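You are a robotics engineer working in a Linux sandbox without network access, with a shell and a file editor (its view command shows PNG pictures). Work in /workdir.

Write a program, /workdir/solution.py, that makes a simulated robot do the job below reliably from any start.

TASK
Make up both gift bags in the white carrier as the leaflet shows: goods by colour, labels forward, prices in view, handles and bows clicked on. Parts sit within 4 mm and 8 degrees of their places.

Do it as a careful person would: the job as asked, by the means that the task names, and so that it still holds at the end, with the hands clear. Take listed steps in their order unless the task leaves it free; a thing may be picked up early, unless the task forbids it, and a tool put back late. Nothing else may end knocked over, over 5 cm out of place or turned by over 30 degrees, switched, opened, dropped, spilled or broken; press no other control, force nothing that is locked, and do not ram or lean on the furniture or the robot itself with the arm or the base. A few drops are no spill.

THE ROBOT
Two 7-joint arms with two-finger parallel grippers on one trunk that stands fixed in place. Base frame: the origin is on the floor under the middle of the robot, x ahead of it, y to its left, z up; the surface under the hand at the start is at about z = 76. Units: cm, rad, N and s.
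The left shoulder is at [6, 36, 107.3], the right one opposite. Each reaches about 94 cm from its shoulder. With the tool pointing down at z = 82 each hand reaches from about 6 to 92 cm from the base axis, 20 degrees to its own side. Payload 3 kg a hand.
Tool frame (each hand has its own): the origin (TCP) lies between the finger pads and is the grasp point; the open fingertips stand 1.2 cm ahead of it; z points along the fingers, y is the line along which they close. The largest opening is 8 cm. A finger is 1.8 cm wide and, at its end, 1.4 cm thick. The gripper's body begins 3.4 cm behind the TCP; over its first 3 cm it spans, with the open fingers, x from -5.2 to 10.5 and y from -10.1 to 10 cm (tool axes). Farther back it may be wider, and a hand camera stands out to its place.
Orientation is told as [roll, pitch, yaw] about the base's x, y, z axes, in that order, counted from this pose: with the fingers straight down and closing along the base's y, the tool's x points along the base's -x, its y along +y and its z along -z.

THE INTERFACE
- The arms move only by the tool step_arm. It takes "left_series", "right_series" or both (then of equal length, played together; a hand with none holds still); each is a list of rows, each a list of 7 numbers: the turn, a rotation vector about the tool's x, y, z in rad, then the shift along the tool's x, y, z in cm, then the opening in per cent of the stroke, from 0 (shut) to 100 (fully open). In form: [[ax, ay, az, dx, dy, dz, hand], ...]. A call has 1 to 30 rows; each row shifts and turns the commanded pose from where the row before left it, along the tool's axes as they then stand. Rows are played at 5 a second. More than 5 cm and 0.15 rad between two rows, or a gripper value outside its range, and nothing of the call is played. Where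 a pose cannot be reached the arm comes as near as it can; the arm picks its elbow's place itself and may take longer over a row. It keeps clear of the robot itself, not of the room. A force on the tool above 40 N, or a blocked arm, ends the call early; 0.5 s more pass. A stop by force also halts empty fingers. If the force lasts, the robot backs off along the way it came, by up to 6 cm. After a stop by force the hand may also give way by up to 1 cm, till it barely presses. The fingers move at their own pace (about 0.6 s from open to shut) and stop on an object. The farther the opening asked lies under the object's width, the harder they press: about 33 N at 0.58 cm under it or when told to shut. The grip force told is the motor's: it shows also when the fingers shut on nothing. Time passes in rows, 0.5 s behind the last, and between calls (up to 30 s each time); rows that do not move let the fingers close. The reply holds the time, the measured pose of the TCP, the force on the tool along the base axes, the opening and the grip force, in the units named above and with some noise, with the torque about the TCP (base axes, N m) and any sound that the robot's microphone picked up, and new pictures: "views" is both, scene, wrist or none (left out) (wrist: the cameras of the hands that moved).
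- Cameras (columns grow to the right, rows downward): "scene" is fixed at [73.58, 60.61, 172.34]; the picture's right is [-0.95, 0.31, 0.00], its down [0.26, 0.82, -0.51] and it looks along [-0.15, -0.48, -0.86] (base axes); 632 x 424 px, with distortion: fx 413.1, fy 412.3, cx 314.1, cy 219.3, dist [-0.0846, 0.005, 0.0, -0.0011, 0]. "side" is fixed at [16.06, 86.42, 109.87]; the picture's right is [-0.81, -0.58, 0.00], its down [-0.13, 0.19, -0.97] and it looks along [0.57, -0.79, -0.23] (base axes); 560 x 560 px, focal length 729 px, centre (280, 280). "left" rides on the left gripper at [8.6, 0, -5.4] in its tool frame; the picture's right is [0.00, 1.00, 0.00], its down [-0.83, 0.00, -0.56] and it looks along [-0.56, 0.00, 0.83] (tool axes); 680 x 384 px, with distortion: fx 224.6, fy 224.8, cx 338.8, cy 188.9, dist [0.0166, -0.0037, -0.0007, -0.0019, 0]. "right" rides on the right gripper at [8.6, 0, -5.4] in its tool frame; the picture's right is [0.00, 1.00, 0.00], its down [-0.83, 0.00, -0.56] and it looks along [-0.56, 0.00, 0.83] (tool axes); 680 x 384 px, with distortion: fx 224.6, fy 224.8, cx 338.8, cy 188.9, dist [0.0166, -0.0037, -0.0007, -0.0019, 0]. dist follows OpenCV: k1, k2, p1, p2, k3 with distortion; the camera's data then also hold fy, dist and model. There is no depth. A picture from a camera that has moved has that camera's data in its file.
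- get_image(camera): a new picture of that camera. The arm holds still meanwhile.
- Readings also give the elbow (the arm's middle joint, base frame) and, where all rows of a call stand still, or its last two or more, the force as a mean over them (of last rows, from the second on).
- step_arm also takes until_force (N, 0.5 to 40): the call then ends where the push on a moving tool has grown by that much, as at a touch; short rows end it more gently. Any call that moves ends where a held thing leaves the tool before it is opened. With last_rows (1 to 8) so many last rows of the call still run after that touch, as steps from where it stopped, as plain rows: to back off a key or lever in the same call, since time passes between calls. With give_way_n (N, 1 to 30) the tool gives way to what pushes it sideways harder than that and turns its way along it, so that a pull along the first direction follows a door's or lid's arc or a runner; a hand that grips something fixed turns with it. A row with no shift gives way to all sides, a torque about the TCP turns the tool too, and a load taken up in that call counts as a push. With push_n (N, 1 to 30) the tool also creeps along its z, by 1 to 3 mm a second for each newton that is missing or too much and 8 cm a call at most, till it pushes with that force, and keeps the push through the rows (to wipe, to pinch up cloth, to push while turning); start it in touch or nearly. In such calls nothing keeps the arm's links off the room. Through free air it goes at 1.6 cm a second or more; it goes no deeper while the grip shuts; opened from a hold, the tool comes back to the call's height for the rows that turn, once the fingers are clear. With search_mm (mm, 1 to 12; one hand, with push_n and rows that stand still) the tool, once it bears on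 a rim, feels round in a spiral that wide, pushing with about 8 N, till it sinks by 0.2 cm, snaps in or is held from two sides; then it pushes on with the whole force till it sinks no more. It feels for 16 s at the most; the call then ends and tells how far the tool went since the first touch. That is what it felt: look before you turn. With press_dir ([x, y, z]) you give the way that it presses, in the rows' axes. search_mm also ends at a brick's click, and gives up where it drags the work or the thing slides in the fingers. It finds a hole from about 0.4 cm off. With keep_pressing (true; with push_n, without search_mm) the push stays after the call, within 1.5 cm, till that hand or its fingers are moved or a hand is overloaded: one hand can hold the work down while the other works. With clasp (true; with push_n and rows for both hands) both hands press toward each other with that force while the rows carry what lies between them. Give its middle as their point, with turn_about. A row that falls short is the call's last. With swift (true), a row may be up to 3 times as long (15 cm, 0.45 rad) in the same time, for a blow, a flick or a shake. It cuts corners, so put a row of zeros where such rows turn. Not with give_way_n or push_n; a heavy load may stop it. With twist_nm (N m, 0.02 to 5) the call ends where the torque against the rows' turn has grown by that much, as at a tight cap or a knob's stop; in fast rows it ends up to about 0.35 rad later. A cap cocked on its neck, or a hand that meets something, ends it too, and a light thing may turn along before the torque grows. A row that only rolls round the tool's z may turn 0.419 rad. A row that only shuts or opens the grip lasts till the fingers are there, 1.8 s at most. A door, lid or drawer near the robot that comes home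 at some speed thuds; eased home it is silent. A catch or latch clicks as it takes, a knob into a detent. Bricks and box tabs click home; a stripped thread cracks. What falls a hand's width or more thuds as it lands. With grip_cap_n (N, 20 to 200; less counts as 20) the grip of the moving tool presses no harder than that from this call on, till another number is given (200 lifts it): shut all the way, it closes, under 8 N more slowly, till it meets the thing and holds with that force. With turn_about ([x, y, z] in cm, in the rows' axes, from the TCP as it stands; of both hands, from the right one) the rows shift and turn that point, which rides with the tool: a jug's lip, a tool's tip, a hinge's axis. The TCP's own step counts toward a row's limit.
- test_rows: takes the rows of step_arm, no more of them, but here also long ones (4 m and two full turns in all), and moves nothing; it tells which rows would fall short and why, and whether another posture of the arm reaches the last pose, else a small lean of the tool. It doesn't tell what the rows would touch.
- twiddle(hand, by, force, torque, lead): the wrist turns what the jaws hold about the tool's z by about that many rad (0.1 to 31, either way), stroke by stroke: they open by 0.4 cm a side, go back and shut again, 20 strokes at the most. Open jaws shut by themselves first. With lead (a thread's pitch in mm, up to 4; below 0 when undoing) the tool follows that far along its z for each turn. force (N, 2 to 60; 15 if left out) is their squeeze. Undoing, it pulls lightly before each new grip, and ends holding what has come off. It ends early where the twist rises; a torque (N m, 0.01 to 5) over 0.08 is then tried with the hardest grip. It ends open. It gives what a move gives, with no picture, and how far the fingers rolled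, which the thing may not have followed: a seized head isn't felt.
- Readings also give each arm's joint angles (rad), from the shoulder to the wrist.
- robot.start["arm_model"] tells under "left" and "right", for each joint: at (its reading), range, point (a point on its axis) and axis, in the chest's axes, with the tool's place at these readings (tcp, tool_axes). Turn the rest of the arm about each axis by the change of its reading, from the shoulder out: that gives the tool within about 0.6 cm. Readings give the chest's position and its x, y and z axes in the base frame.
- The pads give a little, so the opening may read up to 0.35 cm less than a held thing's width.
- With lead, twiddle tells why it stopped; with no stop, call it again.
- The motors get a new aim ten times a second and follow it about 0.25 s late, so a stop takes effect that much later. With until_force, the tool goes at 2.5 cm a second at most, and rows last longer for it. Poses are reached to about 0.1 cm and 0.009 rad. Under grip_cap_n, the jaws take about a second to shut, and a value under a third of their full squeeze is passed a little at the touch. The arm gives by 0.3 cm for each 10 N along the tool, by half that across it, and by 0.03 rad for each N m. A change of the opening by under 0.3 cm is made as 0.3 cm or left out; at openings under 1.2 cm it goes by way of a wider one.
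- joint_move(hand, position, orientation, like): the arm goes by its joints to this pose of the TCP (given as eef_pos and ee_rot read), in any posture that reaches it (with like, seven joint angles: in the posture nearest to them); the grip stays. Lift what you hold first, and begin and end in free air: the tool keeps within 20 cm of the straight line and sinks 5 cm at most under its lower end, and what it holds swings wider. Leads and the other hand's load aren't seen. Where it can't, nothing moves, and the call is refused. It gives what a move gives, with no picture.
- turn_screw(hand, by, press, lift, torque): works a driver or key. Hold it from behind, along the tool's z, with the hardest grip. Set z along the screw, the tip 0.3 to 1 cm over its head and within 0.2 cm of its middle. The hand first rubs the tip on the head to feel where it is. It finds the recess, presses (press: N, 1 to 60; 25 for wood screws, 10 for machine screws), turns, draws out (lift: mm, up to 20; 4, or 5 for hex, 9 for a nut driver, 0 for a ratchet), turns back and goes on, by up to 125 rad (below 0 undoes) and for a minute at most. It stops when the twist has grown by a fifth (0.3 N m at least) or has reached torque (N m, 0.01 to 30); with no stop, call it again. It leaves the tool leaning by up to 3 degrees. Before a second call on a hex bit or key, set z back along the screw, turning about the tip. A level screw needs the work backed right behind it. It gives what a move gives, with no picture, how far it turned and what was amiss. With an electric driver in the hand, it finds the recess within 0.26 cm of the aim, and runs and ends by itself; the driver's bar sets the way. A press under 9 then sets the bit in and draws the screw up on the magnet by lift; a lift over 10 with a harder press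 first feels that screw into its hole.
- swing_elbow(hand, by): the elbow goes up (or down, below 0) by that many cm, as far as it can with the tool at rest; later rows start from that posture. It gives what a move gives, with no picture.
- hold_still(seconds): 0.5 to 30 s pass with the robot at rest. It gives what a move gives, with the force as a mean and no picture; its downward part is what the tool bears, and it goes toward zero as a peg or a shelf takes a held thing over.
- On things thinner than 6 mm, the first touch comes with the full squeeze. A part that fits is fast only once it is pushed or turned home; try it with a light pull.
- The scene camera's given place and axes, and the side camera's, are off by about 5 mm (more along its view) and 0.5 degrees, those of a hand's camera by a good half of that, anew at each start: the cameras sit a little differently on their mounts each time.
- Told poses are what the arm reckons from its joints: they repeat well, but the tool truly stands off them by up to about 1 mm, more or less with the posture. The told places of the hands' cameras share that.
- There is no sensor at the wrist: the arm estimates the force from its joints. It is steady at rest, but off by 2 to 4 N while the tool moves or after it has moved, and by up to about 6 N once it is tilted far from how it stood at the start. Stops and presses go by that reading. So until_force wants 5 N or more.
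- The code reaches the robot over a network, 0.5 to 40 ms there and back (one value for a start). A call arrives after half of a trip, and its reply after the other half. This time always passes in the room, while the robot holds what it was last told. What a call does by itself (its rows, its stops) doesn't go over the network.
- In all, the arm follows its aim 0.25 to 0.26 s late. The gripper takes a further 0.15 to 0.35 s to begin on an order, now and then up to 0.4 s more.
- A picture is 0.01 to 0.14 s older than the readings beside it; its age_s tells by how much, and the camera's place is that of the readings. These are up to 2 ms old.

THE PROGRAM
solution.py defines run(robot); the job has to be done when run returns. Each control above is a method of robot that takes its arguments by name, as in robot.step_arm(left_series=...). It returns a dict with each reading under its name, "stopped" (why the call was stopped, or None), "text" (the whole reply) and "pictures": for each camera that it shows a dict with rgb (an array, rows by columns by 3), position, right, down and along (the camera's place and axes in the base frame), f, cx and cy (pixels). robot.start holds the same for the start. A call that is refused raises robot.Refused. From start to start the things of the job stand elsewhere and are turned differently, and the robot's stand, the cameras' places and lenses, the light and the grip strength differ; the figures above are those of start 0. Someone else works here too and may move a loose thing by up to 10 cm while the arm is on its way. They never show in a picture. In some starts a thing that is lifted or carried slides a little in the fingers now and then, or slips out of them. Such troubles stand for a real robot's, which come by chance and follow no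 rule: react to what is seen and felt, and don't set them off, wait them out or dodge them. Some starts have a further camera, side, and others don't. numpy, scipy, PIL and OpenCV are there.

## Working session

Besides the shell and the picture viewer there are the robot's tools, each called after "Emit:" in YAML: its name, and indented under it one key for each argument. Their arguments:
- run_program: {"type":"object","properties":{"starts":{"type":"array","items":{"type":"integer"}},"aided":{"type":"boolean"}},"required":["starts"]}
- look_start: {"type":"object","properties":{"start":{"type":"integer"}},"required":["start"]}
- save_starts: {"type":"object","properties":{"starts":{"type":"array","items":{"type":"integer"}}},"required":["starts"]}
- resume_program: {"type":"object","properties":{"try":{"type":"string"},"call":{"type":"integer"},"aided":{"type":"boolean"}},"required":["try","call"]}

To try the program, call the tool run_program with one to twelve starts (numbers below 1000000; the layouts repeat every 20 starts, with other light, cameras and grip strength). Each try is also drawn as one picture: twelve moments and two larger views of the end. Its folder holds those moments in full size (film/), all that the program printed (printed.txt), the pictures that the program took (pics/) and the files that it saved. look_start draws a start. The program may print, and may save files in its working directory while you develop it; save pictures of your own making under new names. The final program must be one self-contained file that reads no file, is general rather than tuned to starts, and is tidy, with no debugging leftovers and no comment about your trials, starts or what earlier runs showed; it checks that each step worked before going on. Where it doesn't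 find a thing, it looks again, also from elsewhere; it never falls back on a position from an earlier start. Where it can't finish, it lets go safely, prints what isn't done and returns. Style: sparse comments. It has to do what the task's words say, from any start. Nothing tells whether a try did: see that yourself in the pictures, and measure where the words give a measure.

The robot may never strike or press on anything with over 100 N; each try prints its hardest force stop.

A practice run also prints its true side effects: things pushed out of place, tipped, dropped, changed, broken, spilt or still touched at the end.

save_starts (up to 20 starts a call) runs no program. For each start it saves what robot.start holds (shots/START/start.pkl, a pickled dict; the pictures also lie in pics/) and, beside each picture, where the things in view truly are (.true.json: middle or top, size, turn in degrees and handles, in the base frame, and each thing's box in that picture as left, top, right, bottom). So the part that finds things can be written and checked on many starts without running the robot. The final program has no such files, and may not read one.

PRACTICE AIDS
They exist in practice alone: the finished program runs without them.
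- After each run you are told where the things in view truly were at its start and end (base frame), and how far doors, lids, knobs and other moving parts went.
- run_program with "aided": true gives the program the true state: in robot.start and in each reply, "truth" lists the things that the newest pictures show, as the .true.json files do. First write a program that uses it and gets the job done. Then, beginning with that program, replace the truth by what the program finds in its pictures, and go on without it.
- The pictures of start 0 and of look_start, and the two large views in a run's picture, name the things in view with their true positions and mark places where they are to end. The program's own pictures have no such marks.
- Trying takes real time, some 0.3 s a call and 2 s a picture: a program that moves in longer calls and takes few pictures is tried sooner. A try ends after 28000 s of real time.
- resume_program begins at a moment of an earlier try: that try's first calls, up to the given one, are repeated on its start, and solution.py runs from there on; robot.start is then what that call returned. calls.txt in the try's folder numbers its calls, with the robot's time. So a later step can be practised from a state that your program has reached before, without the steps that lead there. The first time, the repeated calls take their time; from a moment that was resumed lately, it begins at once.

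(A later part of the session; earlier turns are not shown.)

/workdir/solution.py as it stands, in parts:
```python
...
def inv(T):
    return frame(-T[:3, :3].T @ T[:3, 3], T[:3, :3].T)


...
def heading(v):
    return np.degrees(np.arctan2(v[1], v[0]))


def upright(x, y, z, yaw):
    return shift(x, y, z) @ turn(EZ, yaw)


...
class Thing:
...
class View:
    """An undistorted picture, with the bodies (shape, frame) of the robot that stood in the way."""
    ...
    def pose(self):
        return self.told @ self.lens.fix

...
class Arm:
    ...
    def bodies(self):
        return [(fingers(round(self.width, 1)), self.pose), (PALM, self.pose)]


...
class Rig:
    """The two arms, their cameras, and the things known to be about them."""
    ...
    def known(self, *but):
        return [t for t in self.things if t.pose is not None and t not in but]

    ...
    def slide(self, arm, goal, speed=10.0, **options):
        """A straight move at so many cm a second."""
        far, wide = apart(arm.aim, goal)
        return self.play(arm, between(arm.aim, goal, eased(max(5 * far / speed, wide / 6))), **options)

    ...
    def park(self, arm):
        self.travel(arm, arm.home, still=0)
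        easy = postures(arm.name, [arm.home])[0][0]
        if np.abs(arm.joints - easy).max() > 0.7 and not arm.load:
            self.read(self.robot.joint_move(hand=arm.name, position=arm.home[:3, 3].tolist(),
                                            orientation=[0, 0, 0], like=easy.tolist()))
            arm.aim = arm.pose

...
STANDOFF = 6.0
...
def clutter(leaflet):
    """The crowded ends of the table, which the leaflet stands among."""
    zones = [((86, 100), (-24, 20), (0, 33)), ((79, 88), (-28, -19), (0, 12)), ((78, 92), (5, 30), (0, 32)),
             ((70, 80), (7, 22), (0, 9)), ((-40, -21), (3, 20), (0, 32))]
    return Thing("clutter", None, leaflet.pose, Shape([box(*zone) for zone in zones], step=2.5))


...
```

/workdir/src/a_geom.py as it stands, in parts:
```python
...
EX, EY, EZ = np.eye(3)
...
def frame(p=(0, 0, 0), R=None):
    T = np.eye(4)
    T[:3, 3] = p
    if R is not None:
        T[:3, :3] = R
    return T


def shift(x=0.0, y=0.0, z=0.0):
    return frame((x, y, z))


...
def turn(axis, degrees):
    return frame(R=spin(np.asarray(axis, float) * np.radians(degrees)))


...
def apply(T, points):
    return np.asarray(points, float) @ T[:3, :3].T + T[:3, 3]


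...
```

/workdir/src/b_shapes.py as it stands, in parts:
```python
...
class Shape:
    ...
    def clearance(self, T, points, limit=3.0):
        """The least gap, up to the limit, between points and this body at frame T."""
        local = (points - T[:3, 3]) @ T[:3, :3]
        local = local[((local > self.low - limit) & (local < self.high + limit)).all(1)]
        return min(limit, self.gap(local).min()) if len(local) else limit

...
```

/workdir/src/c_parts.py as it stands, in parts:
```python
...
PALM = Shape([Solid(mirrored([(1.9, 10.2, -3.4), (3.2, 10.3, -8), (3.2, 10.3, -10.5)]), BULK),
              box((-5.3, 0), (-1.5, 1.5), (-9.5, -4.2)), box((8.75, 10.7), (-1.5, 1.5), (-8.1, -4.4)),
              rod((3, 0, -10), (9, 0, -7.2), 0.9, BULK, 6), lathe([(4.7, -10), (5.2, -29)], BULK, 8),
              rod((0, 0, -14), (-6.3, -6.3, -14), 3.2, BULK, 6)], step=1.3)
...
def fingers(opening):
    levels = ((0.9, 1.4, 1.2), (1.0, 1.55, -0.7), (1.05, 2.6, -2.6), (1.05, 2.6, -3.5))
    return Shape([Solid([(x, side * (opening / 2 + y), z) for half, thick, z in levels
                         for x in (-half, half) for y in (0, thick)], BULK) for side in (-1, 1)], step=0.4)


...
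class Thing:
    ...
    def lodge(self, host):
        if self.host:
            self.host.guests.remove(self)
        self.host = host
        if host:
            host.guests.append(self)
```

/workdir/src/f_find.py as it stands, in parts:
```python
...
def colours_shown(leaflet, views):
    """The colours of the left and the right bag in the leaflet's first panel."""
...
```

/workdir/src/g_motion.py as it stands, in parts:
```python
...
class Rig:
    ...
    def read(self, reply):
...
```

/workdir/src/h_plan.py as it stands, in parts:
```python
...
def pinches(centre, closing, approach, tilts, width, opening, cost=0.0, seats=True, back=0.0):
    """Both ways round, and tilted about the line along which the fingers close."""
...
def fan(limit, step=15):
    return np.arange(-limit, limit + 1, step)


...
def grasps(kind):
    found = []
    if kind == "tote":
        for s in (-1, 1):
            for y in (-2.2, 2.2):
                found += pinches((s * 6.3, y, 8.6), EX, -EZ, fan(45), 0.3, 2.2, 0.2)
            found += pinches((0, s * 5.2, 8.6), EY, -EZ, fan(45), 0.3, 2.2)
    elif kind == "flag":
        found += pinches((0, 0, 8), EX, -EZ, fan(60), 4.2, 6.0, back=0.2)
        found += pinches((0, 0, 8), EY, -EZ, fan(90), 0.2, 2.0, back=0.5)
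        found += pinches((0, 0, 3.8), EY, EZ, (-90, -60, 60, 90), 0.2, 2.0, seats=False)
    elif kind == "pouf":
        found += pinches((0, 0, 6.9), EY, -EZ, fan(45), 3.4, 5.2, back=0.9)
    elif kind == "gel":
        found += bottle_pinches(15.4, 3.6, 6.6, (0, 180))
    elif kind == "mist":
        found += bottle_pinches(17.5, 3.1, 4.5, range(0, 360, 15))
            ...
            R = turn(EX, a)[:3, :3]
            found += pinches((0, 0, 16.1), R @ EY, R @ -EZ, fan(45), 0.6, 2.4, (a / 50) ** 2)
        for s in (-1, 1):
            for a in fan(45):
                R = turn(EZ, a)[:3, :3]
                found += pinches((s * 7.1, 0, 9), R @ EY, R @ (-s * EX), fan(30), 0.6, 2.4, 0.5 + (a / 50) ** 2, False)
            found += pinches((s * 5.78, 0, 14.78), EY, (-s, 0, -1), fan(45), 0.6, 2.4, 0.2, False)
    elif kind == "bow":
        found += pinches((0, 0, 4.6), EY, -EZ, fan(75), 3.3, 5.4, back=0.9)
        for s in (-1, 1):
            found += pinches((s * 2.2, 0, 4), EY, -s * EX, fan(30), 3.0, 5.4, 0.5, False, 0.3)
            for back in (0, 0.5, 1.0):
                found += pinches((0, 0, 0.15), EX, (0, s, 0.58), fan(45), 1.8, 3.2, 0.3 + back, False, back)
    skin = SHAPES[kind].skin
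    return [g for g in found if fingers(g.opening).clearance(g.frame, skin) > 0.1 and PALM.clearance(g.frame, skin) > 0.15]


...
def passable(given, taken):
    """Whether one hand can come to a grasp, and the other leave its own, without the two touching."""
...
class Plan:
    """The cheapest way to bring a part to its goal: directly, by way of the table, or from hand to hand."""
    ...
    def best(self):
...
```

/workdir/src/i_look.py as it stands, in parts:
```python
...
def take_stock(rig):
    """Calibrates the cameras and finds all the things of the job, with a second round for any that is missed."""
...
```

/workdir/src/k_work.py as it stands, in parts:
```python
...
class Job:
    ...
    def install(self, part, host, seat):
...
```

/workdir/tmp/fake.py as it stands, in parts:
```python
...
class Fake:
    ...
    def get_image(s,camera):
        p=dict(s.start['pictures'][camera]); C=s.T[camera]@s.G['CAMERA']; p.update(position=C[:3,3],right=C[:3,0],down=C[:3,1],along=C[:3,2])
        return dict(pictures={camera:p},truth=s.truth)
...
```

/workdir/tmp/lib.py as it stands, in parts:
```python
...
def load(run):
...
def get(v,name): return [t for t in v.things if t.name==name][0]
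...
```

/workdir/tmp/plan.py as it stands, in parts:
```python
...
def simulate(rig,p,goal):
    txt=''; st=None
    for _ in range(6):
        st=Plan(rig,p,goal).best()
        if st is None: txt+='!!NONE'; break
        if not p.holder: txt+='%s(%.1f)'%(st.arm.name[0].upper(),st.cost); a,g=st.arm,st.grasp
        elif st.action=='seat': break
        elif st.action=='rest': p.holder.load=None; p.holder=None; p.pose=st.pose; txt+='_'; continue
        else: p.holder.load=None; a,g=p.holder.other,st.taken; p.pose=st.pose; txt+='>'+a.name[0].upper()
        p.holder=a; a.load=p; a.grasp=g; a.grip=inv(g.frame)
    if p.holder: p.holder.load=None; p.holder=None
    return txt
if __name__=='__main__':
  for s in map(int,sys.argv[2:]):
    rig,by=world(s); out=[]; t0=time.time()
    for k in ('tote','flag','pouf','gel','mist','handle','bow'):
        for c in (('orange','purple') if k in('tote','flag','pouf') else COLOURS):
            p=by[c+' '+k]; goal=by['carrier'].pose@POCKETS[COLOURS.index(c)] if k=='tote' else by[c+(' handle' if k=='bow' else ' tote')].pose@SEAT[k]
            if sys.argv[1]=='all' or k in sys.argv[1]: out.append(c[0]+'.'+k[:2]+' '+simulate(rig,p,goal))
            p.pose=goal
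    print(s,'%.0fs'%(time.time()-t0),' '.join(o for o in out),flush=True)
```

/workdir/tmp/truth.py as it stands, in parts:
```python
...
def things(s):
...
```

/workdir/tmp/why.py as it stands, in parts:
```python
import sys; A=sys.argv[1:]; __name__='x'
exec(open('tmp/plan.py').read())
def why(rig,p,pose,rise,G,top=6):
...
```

```bash
cd /workdir && python - <<'E'
s=open('src/h_plan.py').read()
s=s.replace('''                found += pinches((0, 0, 0.15), EX, (0, s, 0.58), fan(45), 1.8, 3.2, 0.3 + back, False, back)
''','''                found += pinches((0, 0, 0.15), EX, (0, s, 0.4), fan(40, 10), 1.8, 3.2, 0.3 + back, False, back)
            for x, z, width, lean, back in itertools.product((-2.2, 2.2), (4.1,), (5.3,), (-10, 10), (0, 0.6)):
                R = turn(EX, lean)[:3, :3]
                found += pinches((x, 0, z), R @ EZ, s * R @ EY, fan(30), width, 7.0, 0.8 + back, False, back)
            for lean, back in itertools.product((-10, 10), (-0.5, 0)):
                R = turn(EX, lean)[:3, :3]
                found += pinches((0, 0, 3.5), R @ EZ, s * R @ EY, fan(45), 7.0, 8.0, 1.5 + back, False, back)
''').replace('EX, -EZ, fan(60), 4.2, 6.0, back=0.2)','EX, -EZ, fan(60, 7.5), 4.2, 6.0, back=0.2)').replace("EY, -EZ, fan(75), 3.3","EY, -EZ, fan(90), 3.3")
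open('src/h_plan.py','w').write(s)
s=open('tmp/plan.py').read()
s=s.replace("txt+='%s(%.1f)'%(st.arm.name[0].upper(),st.cost)","txt+='%s(%.1f w%.1f)'%(st.arm.name[0].upper(),st.cost,st.grasp.width)").replace("txt+='>'+a.name[0].upper()","txt+='>'+a.name[0].upper()+'%.0f'%np.degrees(np.arccos(-g.frame[2,2]))")
open('tmp/plan.py','w').write(s)
E
export OMP_NUM_THREADS=1 OPENBLAS_NUM_THREADS=1; timeout 550 python tmp/plan.py flag,bow 0 1 2 3 4 5 6 7 8 9 > tmp/o1.txt 2>&1 & timeout 550 python tmp/plan.py flag,bow 10 11 12 13 14 15 16 17 18 19 > tmp/o2.txt 2>&1; wait; cat tmp/o1.txt tmp/o2.txt
```

```text
0 3s o.fl L(1.1 w4.2) p.fl L(1.3 w4.2) p.bo R(11.1 w5.3)>L105>R30 o.bo R(0.9 w3.3)
1 3s o.fl L(1.2 w4.2) p.fl L(1.4 w4.2) p.bo R(11.0 w5.3)>L99>R30 o.bo !!NONE
2 2s o.fl L(1.1 w4.2) p.fl L(1.0 w4.2) p.bo R(5.0 w1.8)>L15 o.bo R(7.4 w1.8)>L45
3 2s o.fl L(1.0 w4.2) p.fl L(1.5 w4.2) p.bo R(5.4 w1.8)>L15 o.bo R(8.2 w3.3)>L112>R15
4 2s o.fl L(1.0 w4.2) p.fl L(1.3 w4.2) p.bo R(5.3 w1.8)>L0 o.bo !!NONE
5 3s o.fl L(1.0 w4.2) p.fl L(1.0 w4.2) p.bo L(6.5 w5.3)>R45 o.bo !!NONE
6 2s o.fl L(0.8 w4.2) p.fl L(1.3 w4.2) p.bo !!NONE o.bo R(0.9 w3.3)
7 3s o.fl L(2.0 w4.2) p.fl L(1.2 w4.2) p.bo R(7.1 w5.3)>L30 o.bo !!NONE
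8 2s o.fl L(1.3 w4.2) p.fl L(1.4 w4.2) p.bo R(4.9 w1.8)>L15 o.bo R(6.3 w1.8)>L45
9 3s o.fl L(2.1 w4.2) p.fl L(1.1 w4.2) p.bo R(11.2 w5.3)>L99>R30 o.bo R(0.9 w3.3)
10 3s o.fl L(2.3 w4.2) p.fl L(1.1 w4.2) p.bo R(2.9 w3.3) o.bo R(11.0 w5.3)>L99>R30
11 3s o.fl L(0.8 w4.2) p.fl L(1.5 w4.2) p.bo R(5.5 w1.8)>L0 o.bo L(5.2 w1.8)>R0
12 2s o.fl L(1.1 w4.2) p.fl L(1.4 w4.2) p.bo L(1.3 w3.3) o.bo R(8.6 w1.8)>L60
13 3s o.fl L(2.3 w4.2) p.fl L(1.5 w4.2) p.bo L(11.0 w5.3)>R99>L30 o.bo R(0.6 w3.3)
14 2s o.fl L(12.3 w4.2)>R120>L60 p.fl !!NONE p.bo R(7.2 w1.8)>L60 o.bo R(0.9 w3.3)
15 3s o.fl L(0.7 w4.2) p.fl L(1.0 w4.2) p.bo L(4.9 w1.8)>R15 o.bo R(11.5 w5.3)>L99>R30
16 3s o.fl R(3.7 w4.2) p.fl L(3.1 w4.2) p.bo R(5.9 w1.8)>L30 o.bo R(10.6 w1.8)>L60>R45
17 2s o.fl L(2.3 w4.2) p.fl L(1.6 w4.2) p.bo R(6.5 w1.8)>L0 o.bo R(0.9 w3.3)
18 2s o.fl R(1.6 w4.2) p.fl L(1.2 w4.2) p.bo R(8.2 w1.8)>L60 o.bo R(0.7 w3.3)
19 3s o.fl L(0.8 w4.2) p.fl L(1.3 w4.2) p.bo !!NONE o.bo R(0.9 w3.3)
```

```bash
cd /workdir && cat > tmp/t11.py <<'E'
__name__='x'
exec(open('tmp/plan.py').read())
G=grasps('bow'); print(len(G))
def gaps(given,taken):
    o=[9,9,9]
    for fixed, moving in ((given, taken), (taken, given)):
        tips, palm = (apply(fixed.frame, s.skin) for s in (fingers(round(fixed.width, 1)), PALM))
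        for T in (moving.frame, moving.frame @ shift(0, 0, -2), moving.frame @ shift(0, 0, -STANDOFF)):
            o=np.minimum(o,[PALM.clearance(T, np.vstack([tips, palm])),fingers(moving.opening).clearance(T, palm),min(fingers(round(w, 1)).clearance(T, tips) for w in (moving.opening, moving.width))])
    return o
top=[g for g in G if g.seats]
print('tilts',[round(np.degrees(np.arctan2(g.frame[0,2],-g.frame[2,2]))) for g in top[::2]])
seen=set()
for i,g in enumerate(G):
    if g.width in(3.3,3.0) or g.frame[1,2]<0: continue
    if g.width>5 and abs(g.frame[2,2]-.17)>.1: continue
    print(i,'w',g.width,g.frame[:3,3],g.frame[:3,2],'cam',g.frame[:3,0].round(0),''.join('.12'[passable(g,a)+passable(g,b)] for a,b in zip(top[::2],top[1::2])),gaps(g,top[12]),gaps(g,top[13]))
E
OMP_NUM_THREADS=1 python tmp/t11.py | awk 'NR<3 || NR%1==0' | cut -c1-150 | head -64
```

```text
339
tilts [90, 75, 60, 45, 30, 15, 0, -15, -30, -45, -60, -75, -90]
198 w 1.8 [0.   0.   0.15] [ 0.    0.99 -0.14] cam [-0.  0.  1.] ............. [-2.57 -0.54  2.61] [-2.57 -0.54  2.61]
199 w 1.8 [0.   0.   0.15] [ 0.    0.99 -0.14] cam [ 0. -0. -1.] ............. [-0.12 -0.24  2.61] [-0.12 -0.24  2.61]
200 w 1.8 [0.   0.   0.15] [0.   1.   0.03] cam [ 0. -0.  1.] ..2.......2.. [-1.81 -0.29  3.  ] [-1.81 -0.29  3.  ]
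201 w 1.8 [0.   0.   0.15] [0.   1.   0.03] cam [ 0.  0. -1.] ............. [ 0.77 -0.05  3.  ] [ 0.77 -0.05  3.  ]
202 w 1.8 [0.   0.   0.15] [0.   0.98 0.2 ] cam [ 0. -0.  1.] .22.......22. [-0.82  0.85  2.67] [-0.82  0.85  2.67]
203 w 1.8 [0.   0.   0.15] [0.   0.98 0.2 ] cam [ 0.  0. -1.] ............. [1.83 0.99 2.67] [1.83 0.99 2.67]
204 w 1.8 [0.   0.   0.15] [0.   0.93 0.37] cam [ 0. -0.  1.] .11.......11. [0.45 2.38 2.31] [0.45 2.38 2.31]
205 w 1.8 [0.   0.   0.15] [0.   0.93 0.37] cam [ 0.  0. -1.] .11222222211. [2.91 1.88 2.31] [2.91 1.88 2.31]
206 w 1.8 [0.   0.   0.15] [0.   0.85 0.53] cam [ 0. -1.  1.] 1112222222111 [1.79 3.   2.39] [1.66 3.   2.39]
207 w 1.8 [0.   0.   0.15] [0.   0.85 0.53] cam [ 0.  1. -1.] 1112222222111 [3.   2.72 2.39] [3.   2.72 2.39]
208 w 1.8 [0.   0.   0.15] [0.   0.62 0.79] cam [ 0. -1.  1.] 1112222222111 [3.   3.   2.65] [3.   3.   2.65]
209 w 1.8 [0.   0.   0.15] [0.   0.62 0.79] cam [ 0.  1. -1.] 1112222222111 [3.   3.   2.65] [3.   3.   2.65]
210 w 1.8 [ 0.   -0.49  0.22] [ 0.    0.99 -0.14] cam [-0.  0.  1.] ............. [-2.59 -0.62  2.54] [-2.59 -0.62  2.54]
211 w 1.8 [ 0.   -0.49  0.22] [ 0.    0.99 -0.14] cam [ 0. -0. -1.] ............. [ 0.28 -0.24  2.54] [ 0.28 -0.24  2.54]
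212 w 1.8 [ 0.   -0.5   0.13] [0.   1.   0.03] cam [ 0. -0.  1.] ..2.......2.. [-1.79 -0.07  3.  ] [-1.79 -0.07  3.  ]
213 w 1.8 [ 0.   -0.5   0.13] [0.   1.   0.03] cam [ 0.  0. -1.] ............. [1.2  0.43 3.  ] [1.2  0.43 3.  ]
214 w 1.8 [ 0.   -0.49  0.05] [0.   0.98 0.2 ] cam [ 0. -0.  1.] .22.......22. [-0.72  1.34  2.77] [-0.72  1.34  2.79]
215 w 1.8 [ 0.   -0.49  0.05] [0.   0.98 0.2 ] cam [ 0.  0. -1.] ..2222222222. [2.28 1.49 2.77] [2.28 1.49 2.79]
216 w 1.8 [ 0.   -0.46 -0.04] [0.   0.93 0.37] cam [ 0. -0.  1.] .22.......22. [0.58 2.88 2.46] [0.58 2.88 2.46]
217 w 1.8 [ 0.   -0.46 -0.04] [0.   0.93 0.37] cam [ 0.  0. -1.] .22222222222. [3.   2.32 2.46] [3.   2.32 2.46]
218 w 1.8 [ 0.   -0.42 -0.11] [0.   0.85 0.53] cam [ 0. -1.  1.] 1122222222211 [1.84 3.   2.89] [1.66 3.   2.89]
219 w 1.8 [ 0.   -0.42 -0.11] [0.   0.85 0.53] cam [ 0.  1. -1.] 1122222222211 [3.   3.   2.89] [3.   3.   2.89]
220 w 1.8 [ 0.   -0.37 -0.18] [0.   0.75 0.67] cam [ 0. -1.  1.] 1122222222211 [3. 3. 3.] [3. 3. 3.]
221 w 1.8 [ 0.   -0.37 -0.18] [0.   0.75 0.67] cam [ 0.  1. -1.] 1122222222211 [3. 3. 3.] [3. 3. 3.]
222 w 1.8 [ 0.   -0.31 -0.24] [0.   0.62 0.79] cam [ 0. -1.  1.] 1122222222211 [3. 3. 3.] [3. 3. 3.]
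223 w 1.8 [ 0.   -0.31 -0.24] [0.   0.62 0.79] cam [ 0.  1. -1.] 1122222222211 [3. 3. 3.] [3. 3. 3.]
224 w 1.8 [ 0.   -0.24 -0.29] [0.   0.47 0.88] cam [ 0. -1.  0.] 1122222222211 [3.   3.   2.63] [3.   3.   2.63]
225 w 1.8 [ 0.   -0.24 -0.29] [0.   0.47 0.88] cam [ 0.  1. -0.] 1122222222211 [3.   3.   2.63] [3.   3.   2.63]
226 w 1.8 [ 0.   -0.99  0.29] [ 0.    0.99 -0.14] cam [-0.  0.  1.] ............. [-2.61 -0.63  2.47] [-2.61 -0.63  2.47]
227 w 1.8 [ 0.   -0.99  0.29] [ 0.    0.99 -0.14] cam [ 0. -0. -1.] ............. [ 0.57 -0.24  2.47] [ 0.57 -0.24  2.47]
228 w 1.8 [ 0.   -1.    0.12] [0.   1.   0.03] cam [ 0. -0.  1.] ..2.......2.. [-1.77  0.43  3.  ] [-1.77  0.43  3.  ]
229 w 1.8 [ 0.   -1.    0.12] [0.   1.   0.03] cam [ 0.  0. -1.] ............. [1.62 0.91 3.  ] [1.65 0.91 3.  ]
230 w 1.8 [ 0.   -0.98 -0.05] [0.   0.98 0.2 ] cam [ 0. -0.  1.] .22.......22. [-0.62  1.84  2.87] [-0.62  1.84  2.87]
231 w 1.8 [ 0.   -0.98 -0.05] [0.   0.98 0.2 ] cam [ 0.  0. -1.] .22222222222. [2.74 1.99 2.87] [2.74 1.99 2.87]
232 w 1.8 [ 0.   -0.93 -0.22] [0.   0.93 0.37] cam [ 0. -0.  1.] 222.......222 [0.76 3.   2.87] [0.76 3.   2.87]
233 w 1.8 [ 0.   -0.93 -0.22] [0.   0.93 0.37] cam [ 0.  0. -1.] 2222222222222 [3.   2.8  2.87] [3.   2.8  2.87]
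234 w 1.8 [ 0.   -0.85 -0.38] [0.   0.85 0.53] cam [ 0. -1.  1.] 2222222222222 [2.11 3.   3.  ] [2.04 3.   3.  ]
235 w 1.8 [ 0.   -0.85 -0.38] [0.   0.85 0.53] cam [ 0.  1. -1.] 2222222222222 [3. 3. 3.] [3. 3. 3.]
236 w 1.8 [ 0.   -0.75 -0.52] [0.   0.75 0.67] cam [ 0. -1.  1.] 1122222222211 [3. 3. 3.] [3. 3. 3.]
237 w 1.8 [ 0.   -0.75 -0.52] [0.   0.75 0.67] cam [ 0.  1. -1.] 1122222222211 [3. 3. 3.] [3. 3. 3.]
238 w 1.8 [ 0.   -0.62 -0.64] [0.   0.62 0.79] cam [ 0. -1.  1.] 1122222222211 [3. 3. 3.] [3. 3. 3.]
239 w 1.8 [ 0.   -0.62 -0.64] [0.   0.62 0.79] cam [ 0.  1. -1.] 1122222222211 [3. 3. 3.] [3. 3. 3.]
240 w 1.8 [ 0.   -0.47 -0.73] [0.   0.47 0.88] cam [ 0. -1.  0.] 1122222222211 [3.   3.   2.68] [3.   3.   2.68]
241 w 1.8 [ 0.   -0.47 -0.73] [0.   0.47 0.88] cam [ 0.  1. -0.] 1122222222211 [3.   3.   2.68] [3.   3.   2.68]
260 w 5.3 [-2.2  0.   4.1] [0.5  0.85 0.15] cam [-1.  0.  0.] ........22222 [-0.9  -0.38  0.38] [-0.9  -0.24  0.38]
261 w 5.3 [-2.2  0.   4.1] [0.5  0.85 0.15] cam [ 1. -0. -0.] ........222.. [-0.9  -0.38  0.4 ] [-0.9  -0.24  0.4 ]
262 w 5.3 [-2.2  0.   4.1] [0.26 0.95 0.17] cam [-1.  0.  0.] ............. [-1.88 -0.41  0.31] [-1.88 -0.34  0.31]
263 w 5.3 [-2.2  0.   4.1] [0.26 0.95 0.17] cam [ 1. -0. -0.] ............. [-1.88 -0.41  0.31] [-1.88 -0.34  0.31]
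264 w 5.3 [-2.2  0.   4.1] [0.   0.98 0.17] cam [-1.  0.  0.] ............. [-2.82 -0.72  0.1 ] [-2.82 -0.59  0.1 ]
265 w 5.3 [-2.2  0.   4.1] [0.   0.98 0.17] cam [ 1.  0. -0.] ............. [-2.82 -0.72  0.1 ] [-2.82 -0.72  0.1 ]
266 w 5.3 [-2.5  -0.51  4.01] [0.5  0.85 0.15] cam [-1.  0.  0.] ........22222 [-0.59 -0.19  0.43] [-0.59 -0.14  0.43]
267 w 5.3 [-2.5  -0.51  4.01] [0.5  0.85 0.15] cam [ 1. -0. -0.] ........222.. [-0.59 -0.19  0.45] [-0.59 -0.14  0.45]
268 w 5.3 [-2.36 -0.57  4.  ] [0.26 0.95 0.17] cam [-1.  0.  0.] ...........22 [-1.7  -0.23  0.34] [-1.7  -0.27  0.34]
269 w 5.3 [-2.36 -0.57  4.  ] [0.26 0.95 0.17] cam [ 1. -0. -0.] ............. [-1.7  -0.23  0.36] [-1.7  -0.27  0.36]
270 w 5.3 [-2.2  -0.59  4.  ] [0.   0.98 0.17] cam [-1.  0.  0.] ............. [-2.84 -0.58  0.1 ] [-2.84 -0.59  0.1 ]
271 w 5.3 [-2.2  -0.59  4.  ] [0.   0.98 0.17] cam [ 1.  0. -0.] ............. [-2.84 -0.58  0.1 ] [-2.84 -0.59  0.1 ]
289 w 5.3 [2.2 0.  4.1] [0.   0.98 0.17] cam [-1.  0.  0.] ............. [-2.9  -0.72  0.1 ] [-2.82 -0.72  0.1 ]
290 w 5.3 [2.2 0.  4.1] [0.   0.98 0.17] cam [ 1.  0. -0.] ............. [-2.9  -0.59  0.1 ] [-2.79 -0.72  0.1 ]
291 w 5.3 [2.2 0.  4.1] [-0.26  0.95  0.17] cam [-1. -0. -0.] ............. [-1.88 -0.35  0.31] [-1.88 -0.41  0.31]
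292 w 5.3 [2.2 0.  4.1] [-0.26  0.95  0.17] cam [1. 0. 0.] ............. [-1.88 -0.35  0.31] [-1.88 -0.41  0.31]
293 w 5.3 [2.2 0.  4.1] [-0.5   0.85  0.15] cam [-1. -0. -0.] ..222........ [-0.9  -0.32  0.38] [-0.9  -0.38  0.38]
294 w 5.3 [2.2 0.  4.1] [-0.5   0.85  0.15] cam [1. 0. 0.] 22222........ [-0.9  -0.32  0.4 ] [-0.9  -0.38  0.4 ]
```

```bash
cd /workdir && cat > src/m_main.py <<'E'


# ---------------------------------------------------------------- the job

def tasks(rig):
    """The leaflet's steps in their order: for each the parts that will do, their host and their seat in it."""
    named = {t.name: t for t in rig.things}
    left, right = colours_shown(named["leaflet"], rig.overview)
    flags = [t for t in rig.things if t.kind == "flag"]
    steps = [([named[f"{colour} tote"]], named["carrier"], pocket) for colour, pocket in ((right, POCKETS[1]), (left, POCKETS[0]))]
    order = [(kind, colour) for colour in (right, left) for kind in ("flag", "pouf")]
    order += [(kind, colour) for kind in ("gel", "mist", "handle", "bow") for colour in (left, right)]
    for kind, colour in order:
        parts = flags if kind == "flag" else [named[f"{colour} {kind}"]]
        steps.append((parts, named[f"{colour} {'handle' if kind == 'bow' else 'tote'}"], SEAT[kind]))
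    return steps


def run(robot):
    rig = Rig(robot)
    job = Job(rig)
    take_stock(rig)
    work(job)


def work(job):
    rig = job.rig
    for parts, host, seat in tasks(rig):
        if any(p.host is host for p in parts):
            continue
        parts = [p for p in parts if not p.host]
        part = min(parts, key=lambda p: getattr(Plan(rig, p, host.pose @ seat).best(), "cost", np.inf)) if len(parts) > 1 else parts[0]
        job.install(part, host, seat)
    for arm in rig.arms:
        rig.park(arm)
E
cat > src/x_dev.py <<'E'


# ================================================================ development only
import pickle, time, sys, traceback, os, re
np.set_printoptions(precision=2, suppress=True, linewidth=220)
NAMES = {'gift tote': 'tote', 'rose pouf': 'pouf', 'shower gel': 'gel', 'body mist': 'mist', 'tote handle': 'handle', 'clip bow': 'bow', 'price flag': 'flag', 'bag carrier': 'carrier'}
def p6(T): return np.r_[T[:3, 3], Rotation.from_matrix(T[:3, :3]).as_euler('xyz', degrees=True)]
def s6(T): x = p6(T); return '[%.2f %.2f %.2f|%.1f %.1f %.1f]' % tuple(x)
def from_truth(ts):
    out = []
    for t in ts:
        k = [v for n, v in NAMES.items() if n in t['name']]
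        if not k: continue
        k = k[0]; c = {'purple': 'purple', 'violet': 'purple', 'orange': 'orange', 'citrus': 'orange'}.get(t['name'].split()[0])
        out.append(Thing(k, c, upright(*t['centre'], t['yaw']) @ turn(EX, t['tilt'] if k != 'flag' else -t['tilt']) @ shift(0, 0, -t['size'][2] / 2))); out[-1].t = t
    return out
LOG, TAG, TRACE, CALLS, TRUTH, T0 = [], [''], [], [0], [None], time.time()
def note(*a): TRACE.append(' '.join(str(x) for x in a))
class Proxy:
    def __init__(s, r): s.r = r; s.start = r.start; s.Refused = r.Refused
    def __getattr__(s, n):
        def call(**k):
            CALLS[0] += 1; rep = getattr(s.r, n)(**k)
            if n == 'get_image': TRUTH[0] = rep.get('truth'); return rep
            h = 'left' if 'left_series' in k or k.get('hand') == 'left' else 'right'
            extra = [l for l in rep['text'].split('\n') if not re.match(r'(time|left_|right_|chest|truth)', l) and l.strip()]
            opts = {a: (np.round(b, 2).tolist() if a == 'press_dir' else b) for a, b in k.items() if 'series' not in a and a not in ('position', 'orientation', 'like')}
            note('  #%d %.1f %s %s' % (CALLS[0], rep['time'], h[0], n if n != 'step_arm' else len(k[h + '_series'])), opts or '', np.round(rep[h + '_eef_pos'], 2), 'F', np.round(rep[h + '_ft_force'], 1), 'w', rep[h + '_grip_width'], ' / '.join(extra)[:260])
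            return rep
        return call
def versus(t):
    c = [u for u in from_truth(TRUTH[0] or []) if u.name == t.name]
    if not c or t.pose is None: return ''
    mid = apply(t.pose, (0, 0, c[0].t['size'][2] / 2)); u = min(c, key=lambda u: np.linalg.norm(u.t['centre'] - mid))
    return 'err %s yaw %.1f tilt %.1f/%s' % (mid - u.t['centre'], (heading(t.pose[:3, 0]) - u.t['yaw'] + 180) % 360 - 180, np.degrees(np.arccos(min(1, t.pose[2, 2]))), u.t['tilt'])
def _shoot(self, arm):
    r = self.robot.get_image(camera=arm.name); pic = r['pictures'][arm.name]
    v = View(pic, arm.lens, arm.bodies()[:1] + arm.other.bodies()); v.id = len(LOG)
    LOG.append(dict(tag=TAG[0], hand=arm.name, pic={k: x for k, x in pic.items() if k != 'rgb'}, png=cv2.imencode('.jpg', pic['rgb'], [1, 97, cv2.IMWRITE_JPEG_SAMPLING_FACTOR, cv2.IMWRITE_JPEG_SAMPLING_FACTOR_444])[1], lens=arm.lens, truth=r.get('truth'), time=self.reply['time'],
                    poses={a.name: a.pose for a in self.arms}, widths={a.name: a.width for a in self.arms}, joints={a.name: a.joints for a in self.arms}, things=[(t.kind, t.colour, t.pose) for t in self.known()]))
    note('  #%d view %d %s' % (CALLS[0], v.id, arm.name[0])); return v
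Rig.shoot = _shoot
_fit = fit
def fit(beliefs, views, others=(), reach=12):
    r = _fit(beliefs, views, others, reach)
    if sys._getframe(1).f_code.co_name != 'refined':
        for b in beliefs:
            tmp = Thing(b.thing.kind, b.thing.colour, b.pose); m = frame(tmp.shape.middle)
            note('    fit', sys._getframe(2).f_code.co_name, [getattr(v, 'id', -1) for v in views], b.thing.name, 's%.2f n%d' % (b.score, b.support), 'd', s6(inv(b.prior @ m) @ b.pose @ m), versus(tmp))
    return r
def wrap(name):
    f = getattr(Job, name)
    def g(self, *a, **k):
        part = [x for x in a if isinstance(x, Thing)][:1]; old = TAG[0]
        TAG[0] = (part[0].name + ' ' if part else '') + name
        st = [x for x in a if isinstance(x, Step)]
        note(TAG[0].upper() if name == 'install' else ' ' + TAG[0], *(['%s %s c%.1f w%.1f' % (st[0].arm.name, st[0].action, st[0].cost, st[0].grasp.width), s6(st[0].grasp.frame)] if st else []))
        if name == 'install': checkpoint(self.rig, part[0].name)
        try: r = f(self, *a, **k)
        except Trouble as e: note('   !!', name, type(e).__name__, e); raise
        finally: TAG[0] = old
        if name == 'install': note(' = %s' % part[0].name, s6(inv(a[1].pose @ a[2]) @ part[0].pose) if part[0].pose is not None else None, 'real %.0fs' % (time.time() - T0))
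        return r
    setattr(Job, name, g)
for _n in [n for n in vars(Job) if n in ('install', 'fetch', 'rest', 'hand_over', 'seat', 'seek', 'inspect', 'turn_to_view', 'verify', 'put_down', 'stand_up', 'rake')]: wrap(_n)
STATES = {}
def checkpoint(rig, name):
    idx = {id(t): i for i, t in enumerate(rig.things)}
    STATES[CALLS[0]] = dict(name=name, things=[(t.kind, t.colour, t.pose, t.faced, idx.get(id(t.host))) for t in rig.things], arms=[(a.aim, a.opening, a.lens.fix, a.lens.white) for a in rig.arms])
    note('checkpoint', CALLS[0])
def restore(rig, run, call):
    S = pickle.load(open(run + '/states.pkl', 'rb'))[call]; CALLS[0] = call
    rig.things = [Thing(*t[:3]) for t in S['things']]
    for t, s in zip(rig.things, S['things']):
        t.faced = s[3]; t.lodge(None if s[4] is None else rig.things[s[4]])
    for a, s in zip(rig.arms, S['arms']): a.aim, a.opening, a.lens.fix, a.lens.white = s
    for s in pickle.load(open(run + '/log.pkl', 'rb'))[:16]:
        h = s['hand']; o = 'left' if h == 'right' else 'right'; s['lens'] = rig.arms[h == 'right'].lens; LOG.append(s)
        rig.overview.append(View(dict(s['pic'], rgb=cv2.imdecode(s['png'], 1)), s['lens'], [(fingers(8), s['poses'][h]), (PALM, s['poses'][o])]))
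    rig.fences = [clutter(t) for t in rig.known() if t.kind == 'leaflet']
def dump():
    pickle.dump([dict(s, lens=(s['lens'].fix, s['lens'].white)) for s in LOG], open('log.pkl', 'wb'))
    pickle.dump(STATES, open('states.pkl', 'wb')); open('trace.txt', 'w').write('\n'.join(TRACE) + '\n')
_run, RESUME = run, None
def run(robot):
    global take_stock
    try:
        if RESUME: take_stock = lambda rig: restore(rig, *RESUME)
        _run(Proxy(robot))
    except BaseException:
        note(traceback.format_exc()); print(''.join(traceback.format_exc().splitlines(True)[-3:]))
    dump(); print('real %.0fs calls %d' % (time.time() - T0, CALLS[0]))
E
cat > build.sh <<'E'
#!/bin/bash
# build.sh -> final solution.py ; build.sh dev [FILE...] -> with dev helpers ; build.sh resume RUNDIR CALL [FILE...]
cd /workdir
if [ "$1" = dev ]; then shift; cat src/[a-m]_*.py src/x_dev.py "$@" > solution.py
elif [ "$1" = resume ]; then (cat src/[a-m]_*.py src/x_dev.py; echo "RESUME=('/workdir/runs/$2',$3)"; shift 3; cat /dev/null "$@") > solution.py
else cat src/[a-m]_*.py > solution.py; fi
python -c "import ast;ast.parse(open('/workdir/solution.py').read())" && wc -l solution.py
E
python - <<'E'
s=open('/workdir/tmp/fake.py').read()
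s=s[:s.index("if __name__")]+'''if __name__=='__main__':
    import os,time,cv2; G={}; exec(compile(open('/workdir/solution.py').read(),'/workdir/solution.py','exec'),G); n=int(sys.argv[1])
    exec(open('/workdir/tmp/plan.py').read().replace("__name__=='__main__'","0"),W:={})
    def stock(rig):
        w,_=W['world'](n); rig.things=[G['Thing'](t.kind,t.colour,t.pose) for t in w.things]; rig.overview=w.overview; rig.fences=[G['clutter'](t) for t in rig.things if t.kind=='leaflet']
        for a in rig.arms: rig.slide(a,G['moved'](a.aim,(0,0,10)))
        for a in rig.arms: rig.park(a)
        os.chdir('/tmp')
    def fit(B,*a,**k):
        for b in B: b.score=1
    G['take_stock']=stock; G['_fit']=fit; G['Job'].grips=lambda *a:True
    f=Fake(G,n); t=time.time(); G['run'](f); print(n,'calls',f.n,'time',f.r['time'],'cpu',time.time()-t)
'''
open('/workdir/tmp/fake.py','w').write(s)
E
./build.sh dev; OMP_NUM_THREADS=1 python tmp/fake.py 2; grep -v "^  #\|fit" /tmp/trace.txt | cut -c1-150 | tail -22
```

```text
1913 solution.py
real 24s calls 338
2 calls 248 time 626.2000000000049 cpu 23.841985940933228
PURPLE HANDLE INSTALL
checkpoint 217
 purple handle fetch right seat c1.6 w0.6 [0.00 0.00 16.10|-149.1 13.0 7.6]
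 purple handle seat
 = purple handle [-0.00 -0.00 -1.20|-0.0 0.0 0.0] real 18s
ORANGE HANDLE INSTALL
checkpoint 239
 orange handle fetch right seat c1.4 w0.6 [0.00 0.00 16.10|-150.0 0.0 0.0]
 orange handle seat
 = orange handle [-0.00 0.00 -1.20|0.0 0.0 -0.0] real 19s
PURPLE BOW INSTALL
checkpoint 260
 purple bow fetch right pass c5.0 w1.8 [0.00 0.49 0.05|0.0 78.2 -90.0]
 purple bow hand_over right pass c3.4 w1.8 [-0.00 0.49 0.05|0.0 78.2 -90.0]
 purple bow seat
 = purple bow [-0.00 0.00 -1.20|-0.0 0.0 -0.0] real 22s
ORANGE BOW INSTALL
checkpoint 298
 orange bow fetch right pass c7.3 w1.8 [0.00 0.37 -0.18|0.0 -48.2 90.0]
 orange bow hand_over right pass c4.3 w1.8 [0.00 0.37 -0.18|-0.0 -48.2 90.0]
 orange bow seat
 = orange bow [0.00 0.00 -1.20|-0.0 -0.0 0.0] real 24s
```

```bash
cd /workdir && ls && wc -l src/*.py && cat build.sh
```

```text
build.sh
pics
runs
shots
solution.py
src
start0
tmp
   141 src/a_geom.py
   199 src/b_shapes.py
    67 src/b_templates.py
   148 src/c_parts.py
   172 src/d_sight.py
    12 src/e1.py
    24 src/e2.py
    39 src/e3.py
    41 src/e4.py
    71 src/e5.py
     7 src/e6.py
    52 src/e_calib.py
   235 src/f_find.py
   222 src/g_motion.py
   235 src/h_plan.py
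   118 src/i_look.py
   197 src/k_work.py
    35 src/m_main.py
    92 src/x_dev.py
    92 src/x_explore.py
    42 src/xlib.py
  2241 total
#!/bin/bash
# build.sh -> final solution.py ; build.sh dev [FILE...] -> with dev helpers ; build.sh resume RUNDIR CALL [FILE...]
cd /workdir
if [ "$1" = dev ]; then shift; cat src/[a-m]_*.py src/x_dev.py "$@" > solution.py
elif [ "$1" = resume ]; then (cat src/[a-m]_*.py src/x_dev.py; echo "RESUME=('/workdir/runs/$2',$3)"; shift 3; cat /dev/null "$@") > solution.py
else cat src/[a-m]_*.py > solution.py; fi
python -c "import ast;ast.parse(open('/workdir/solution.py').read())" && wc -l solution.py
```

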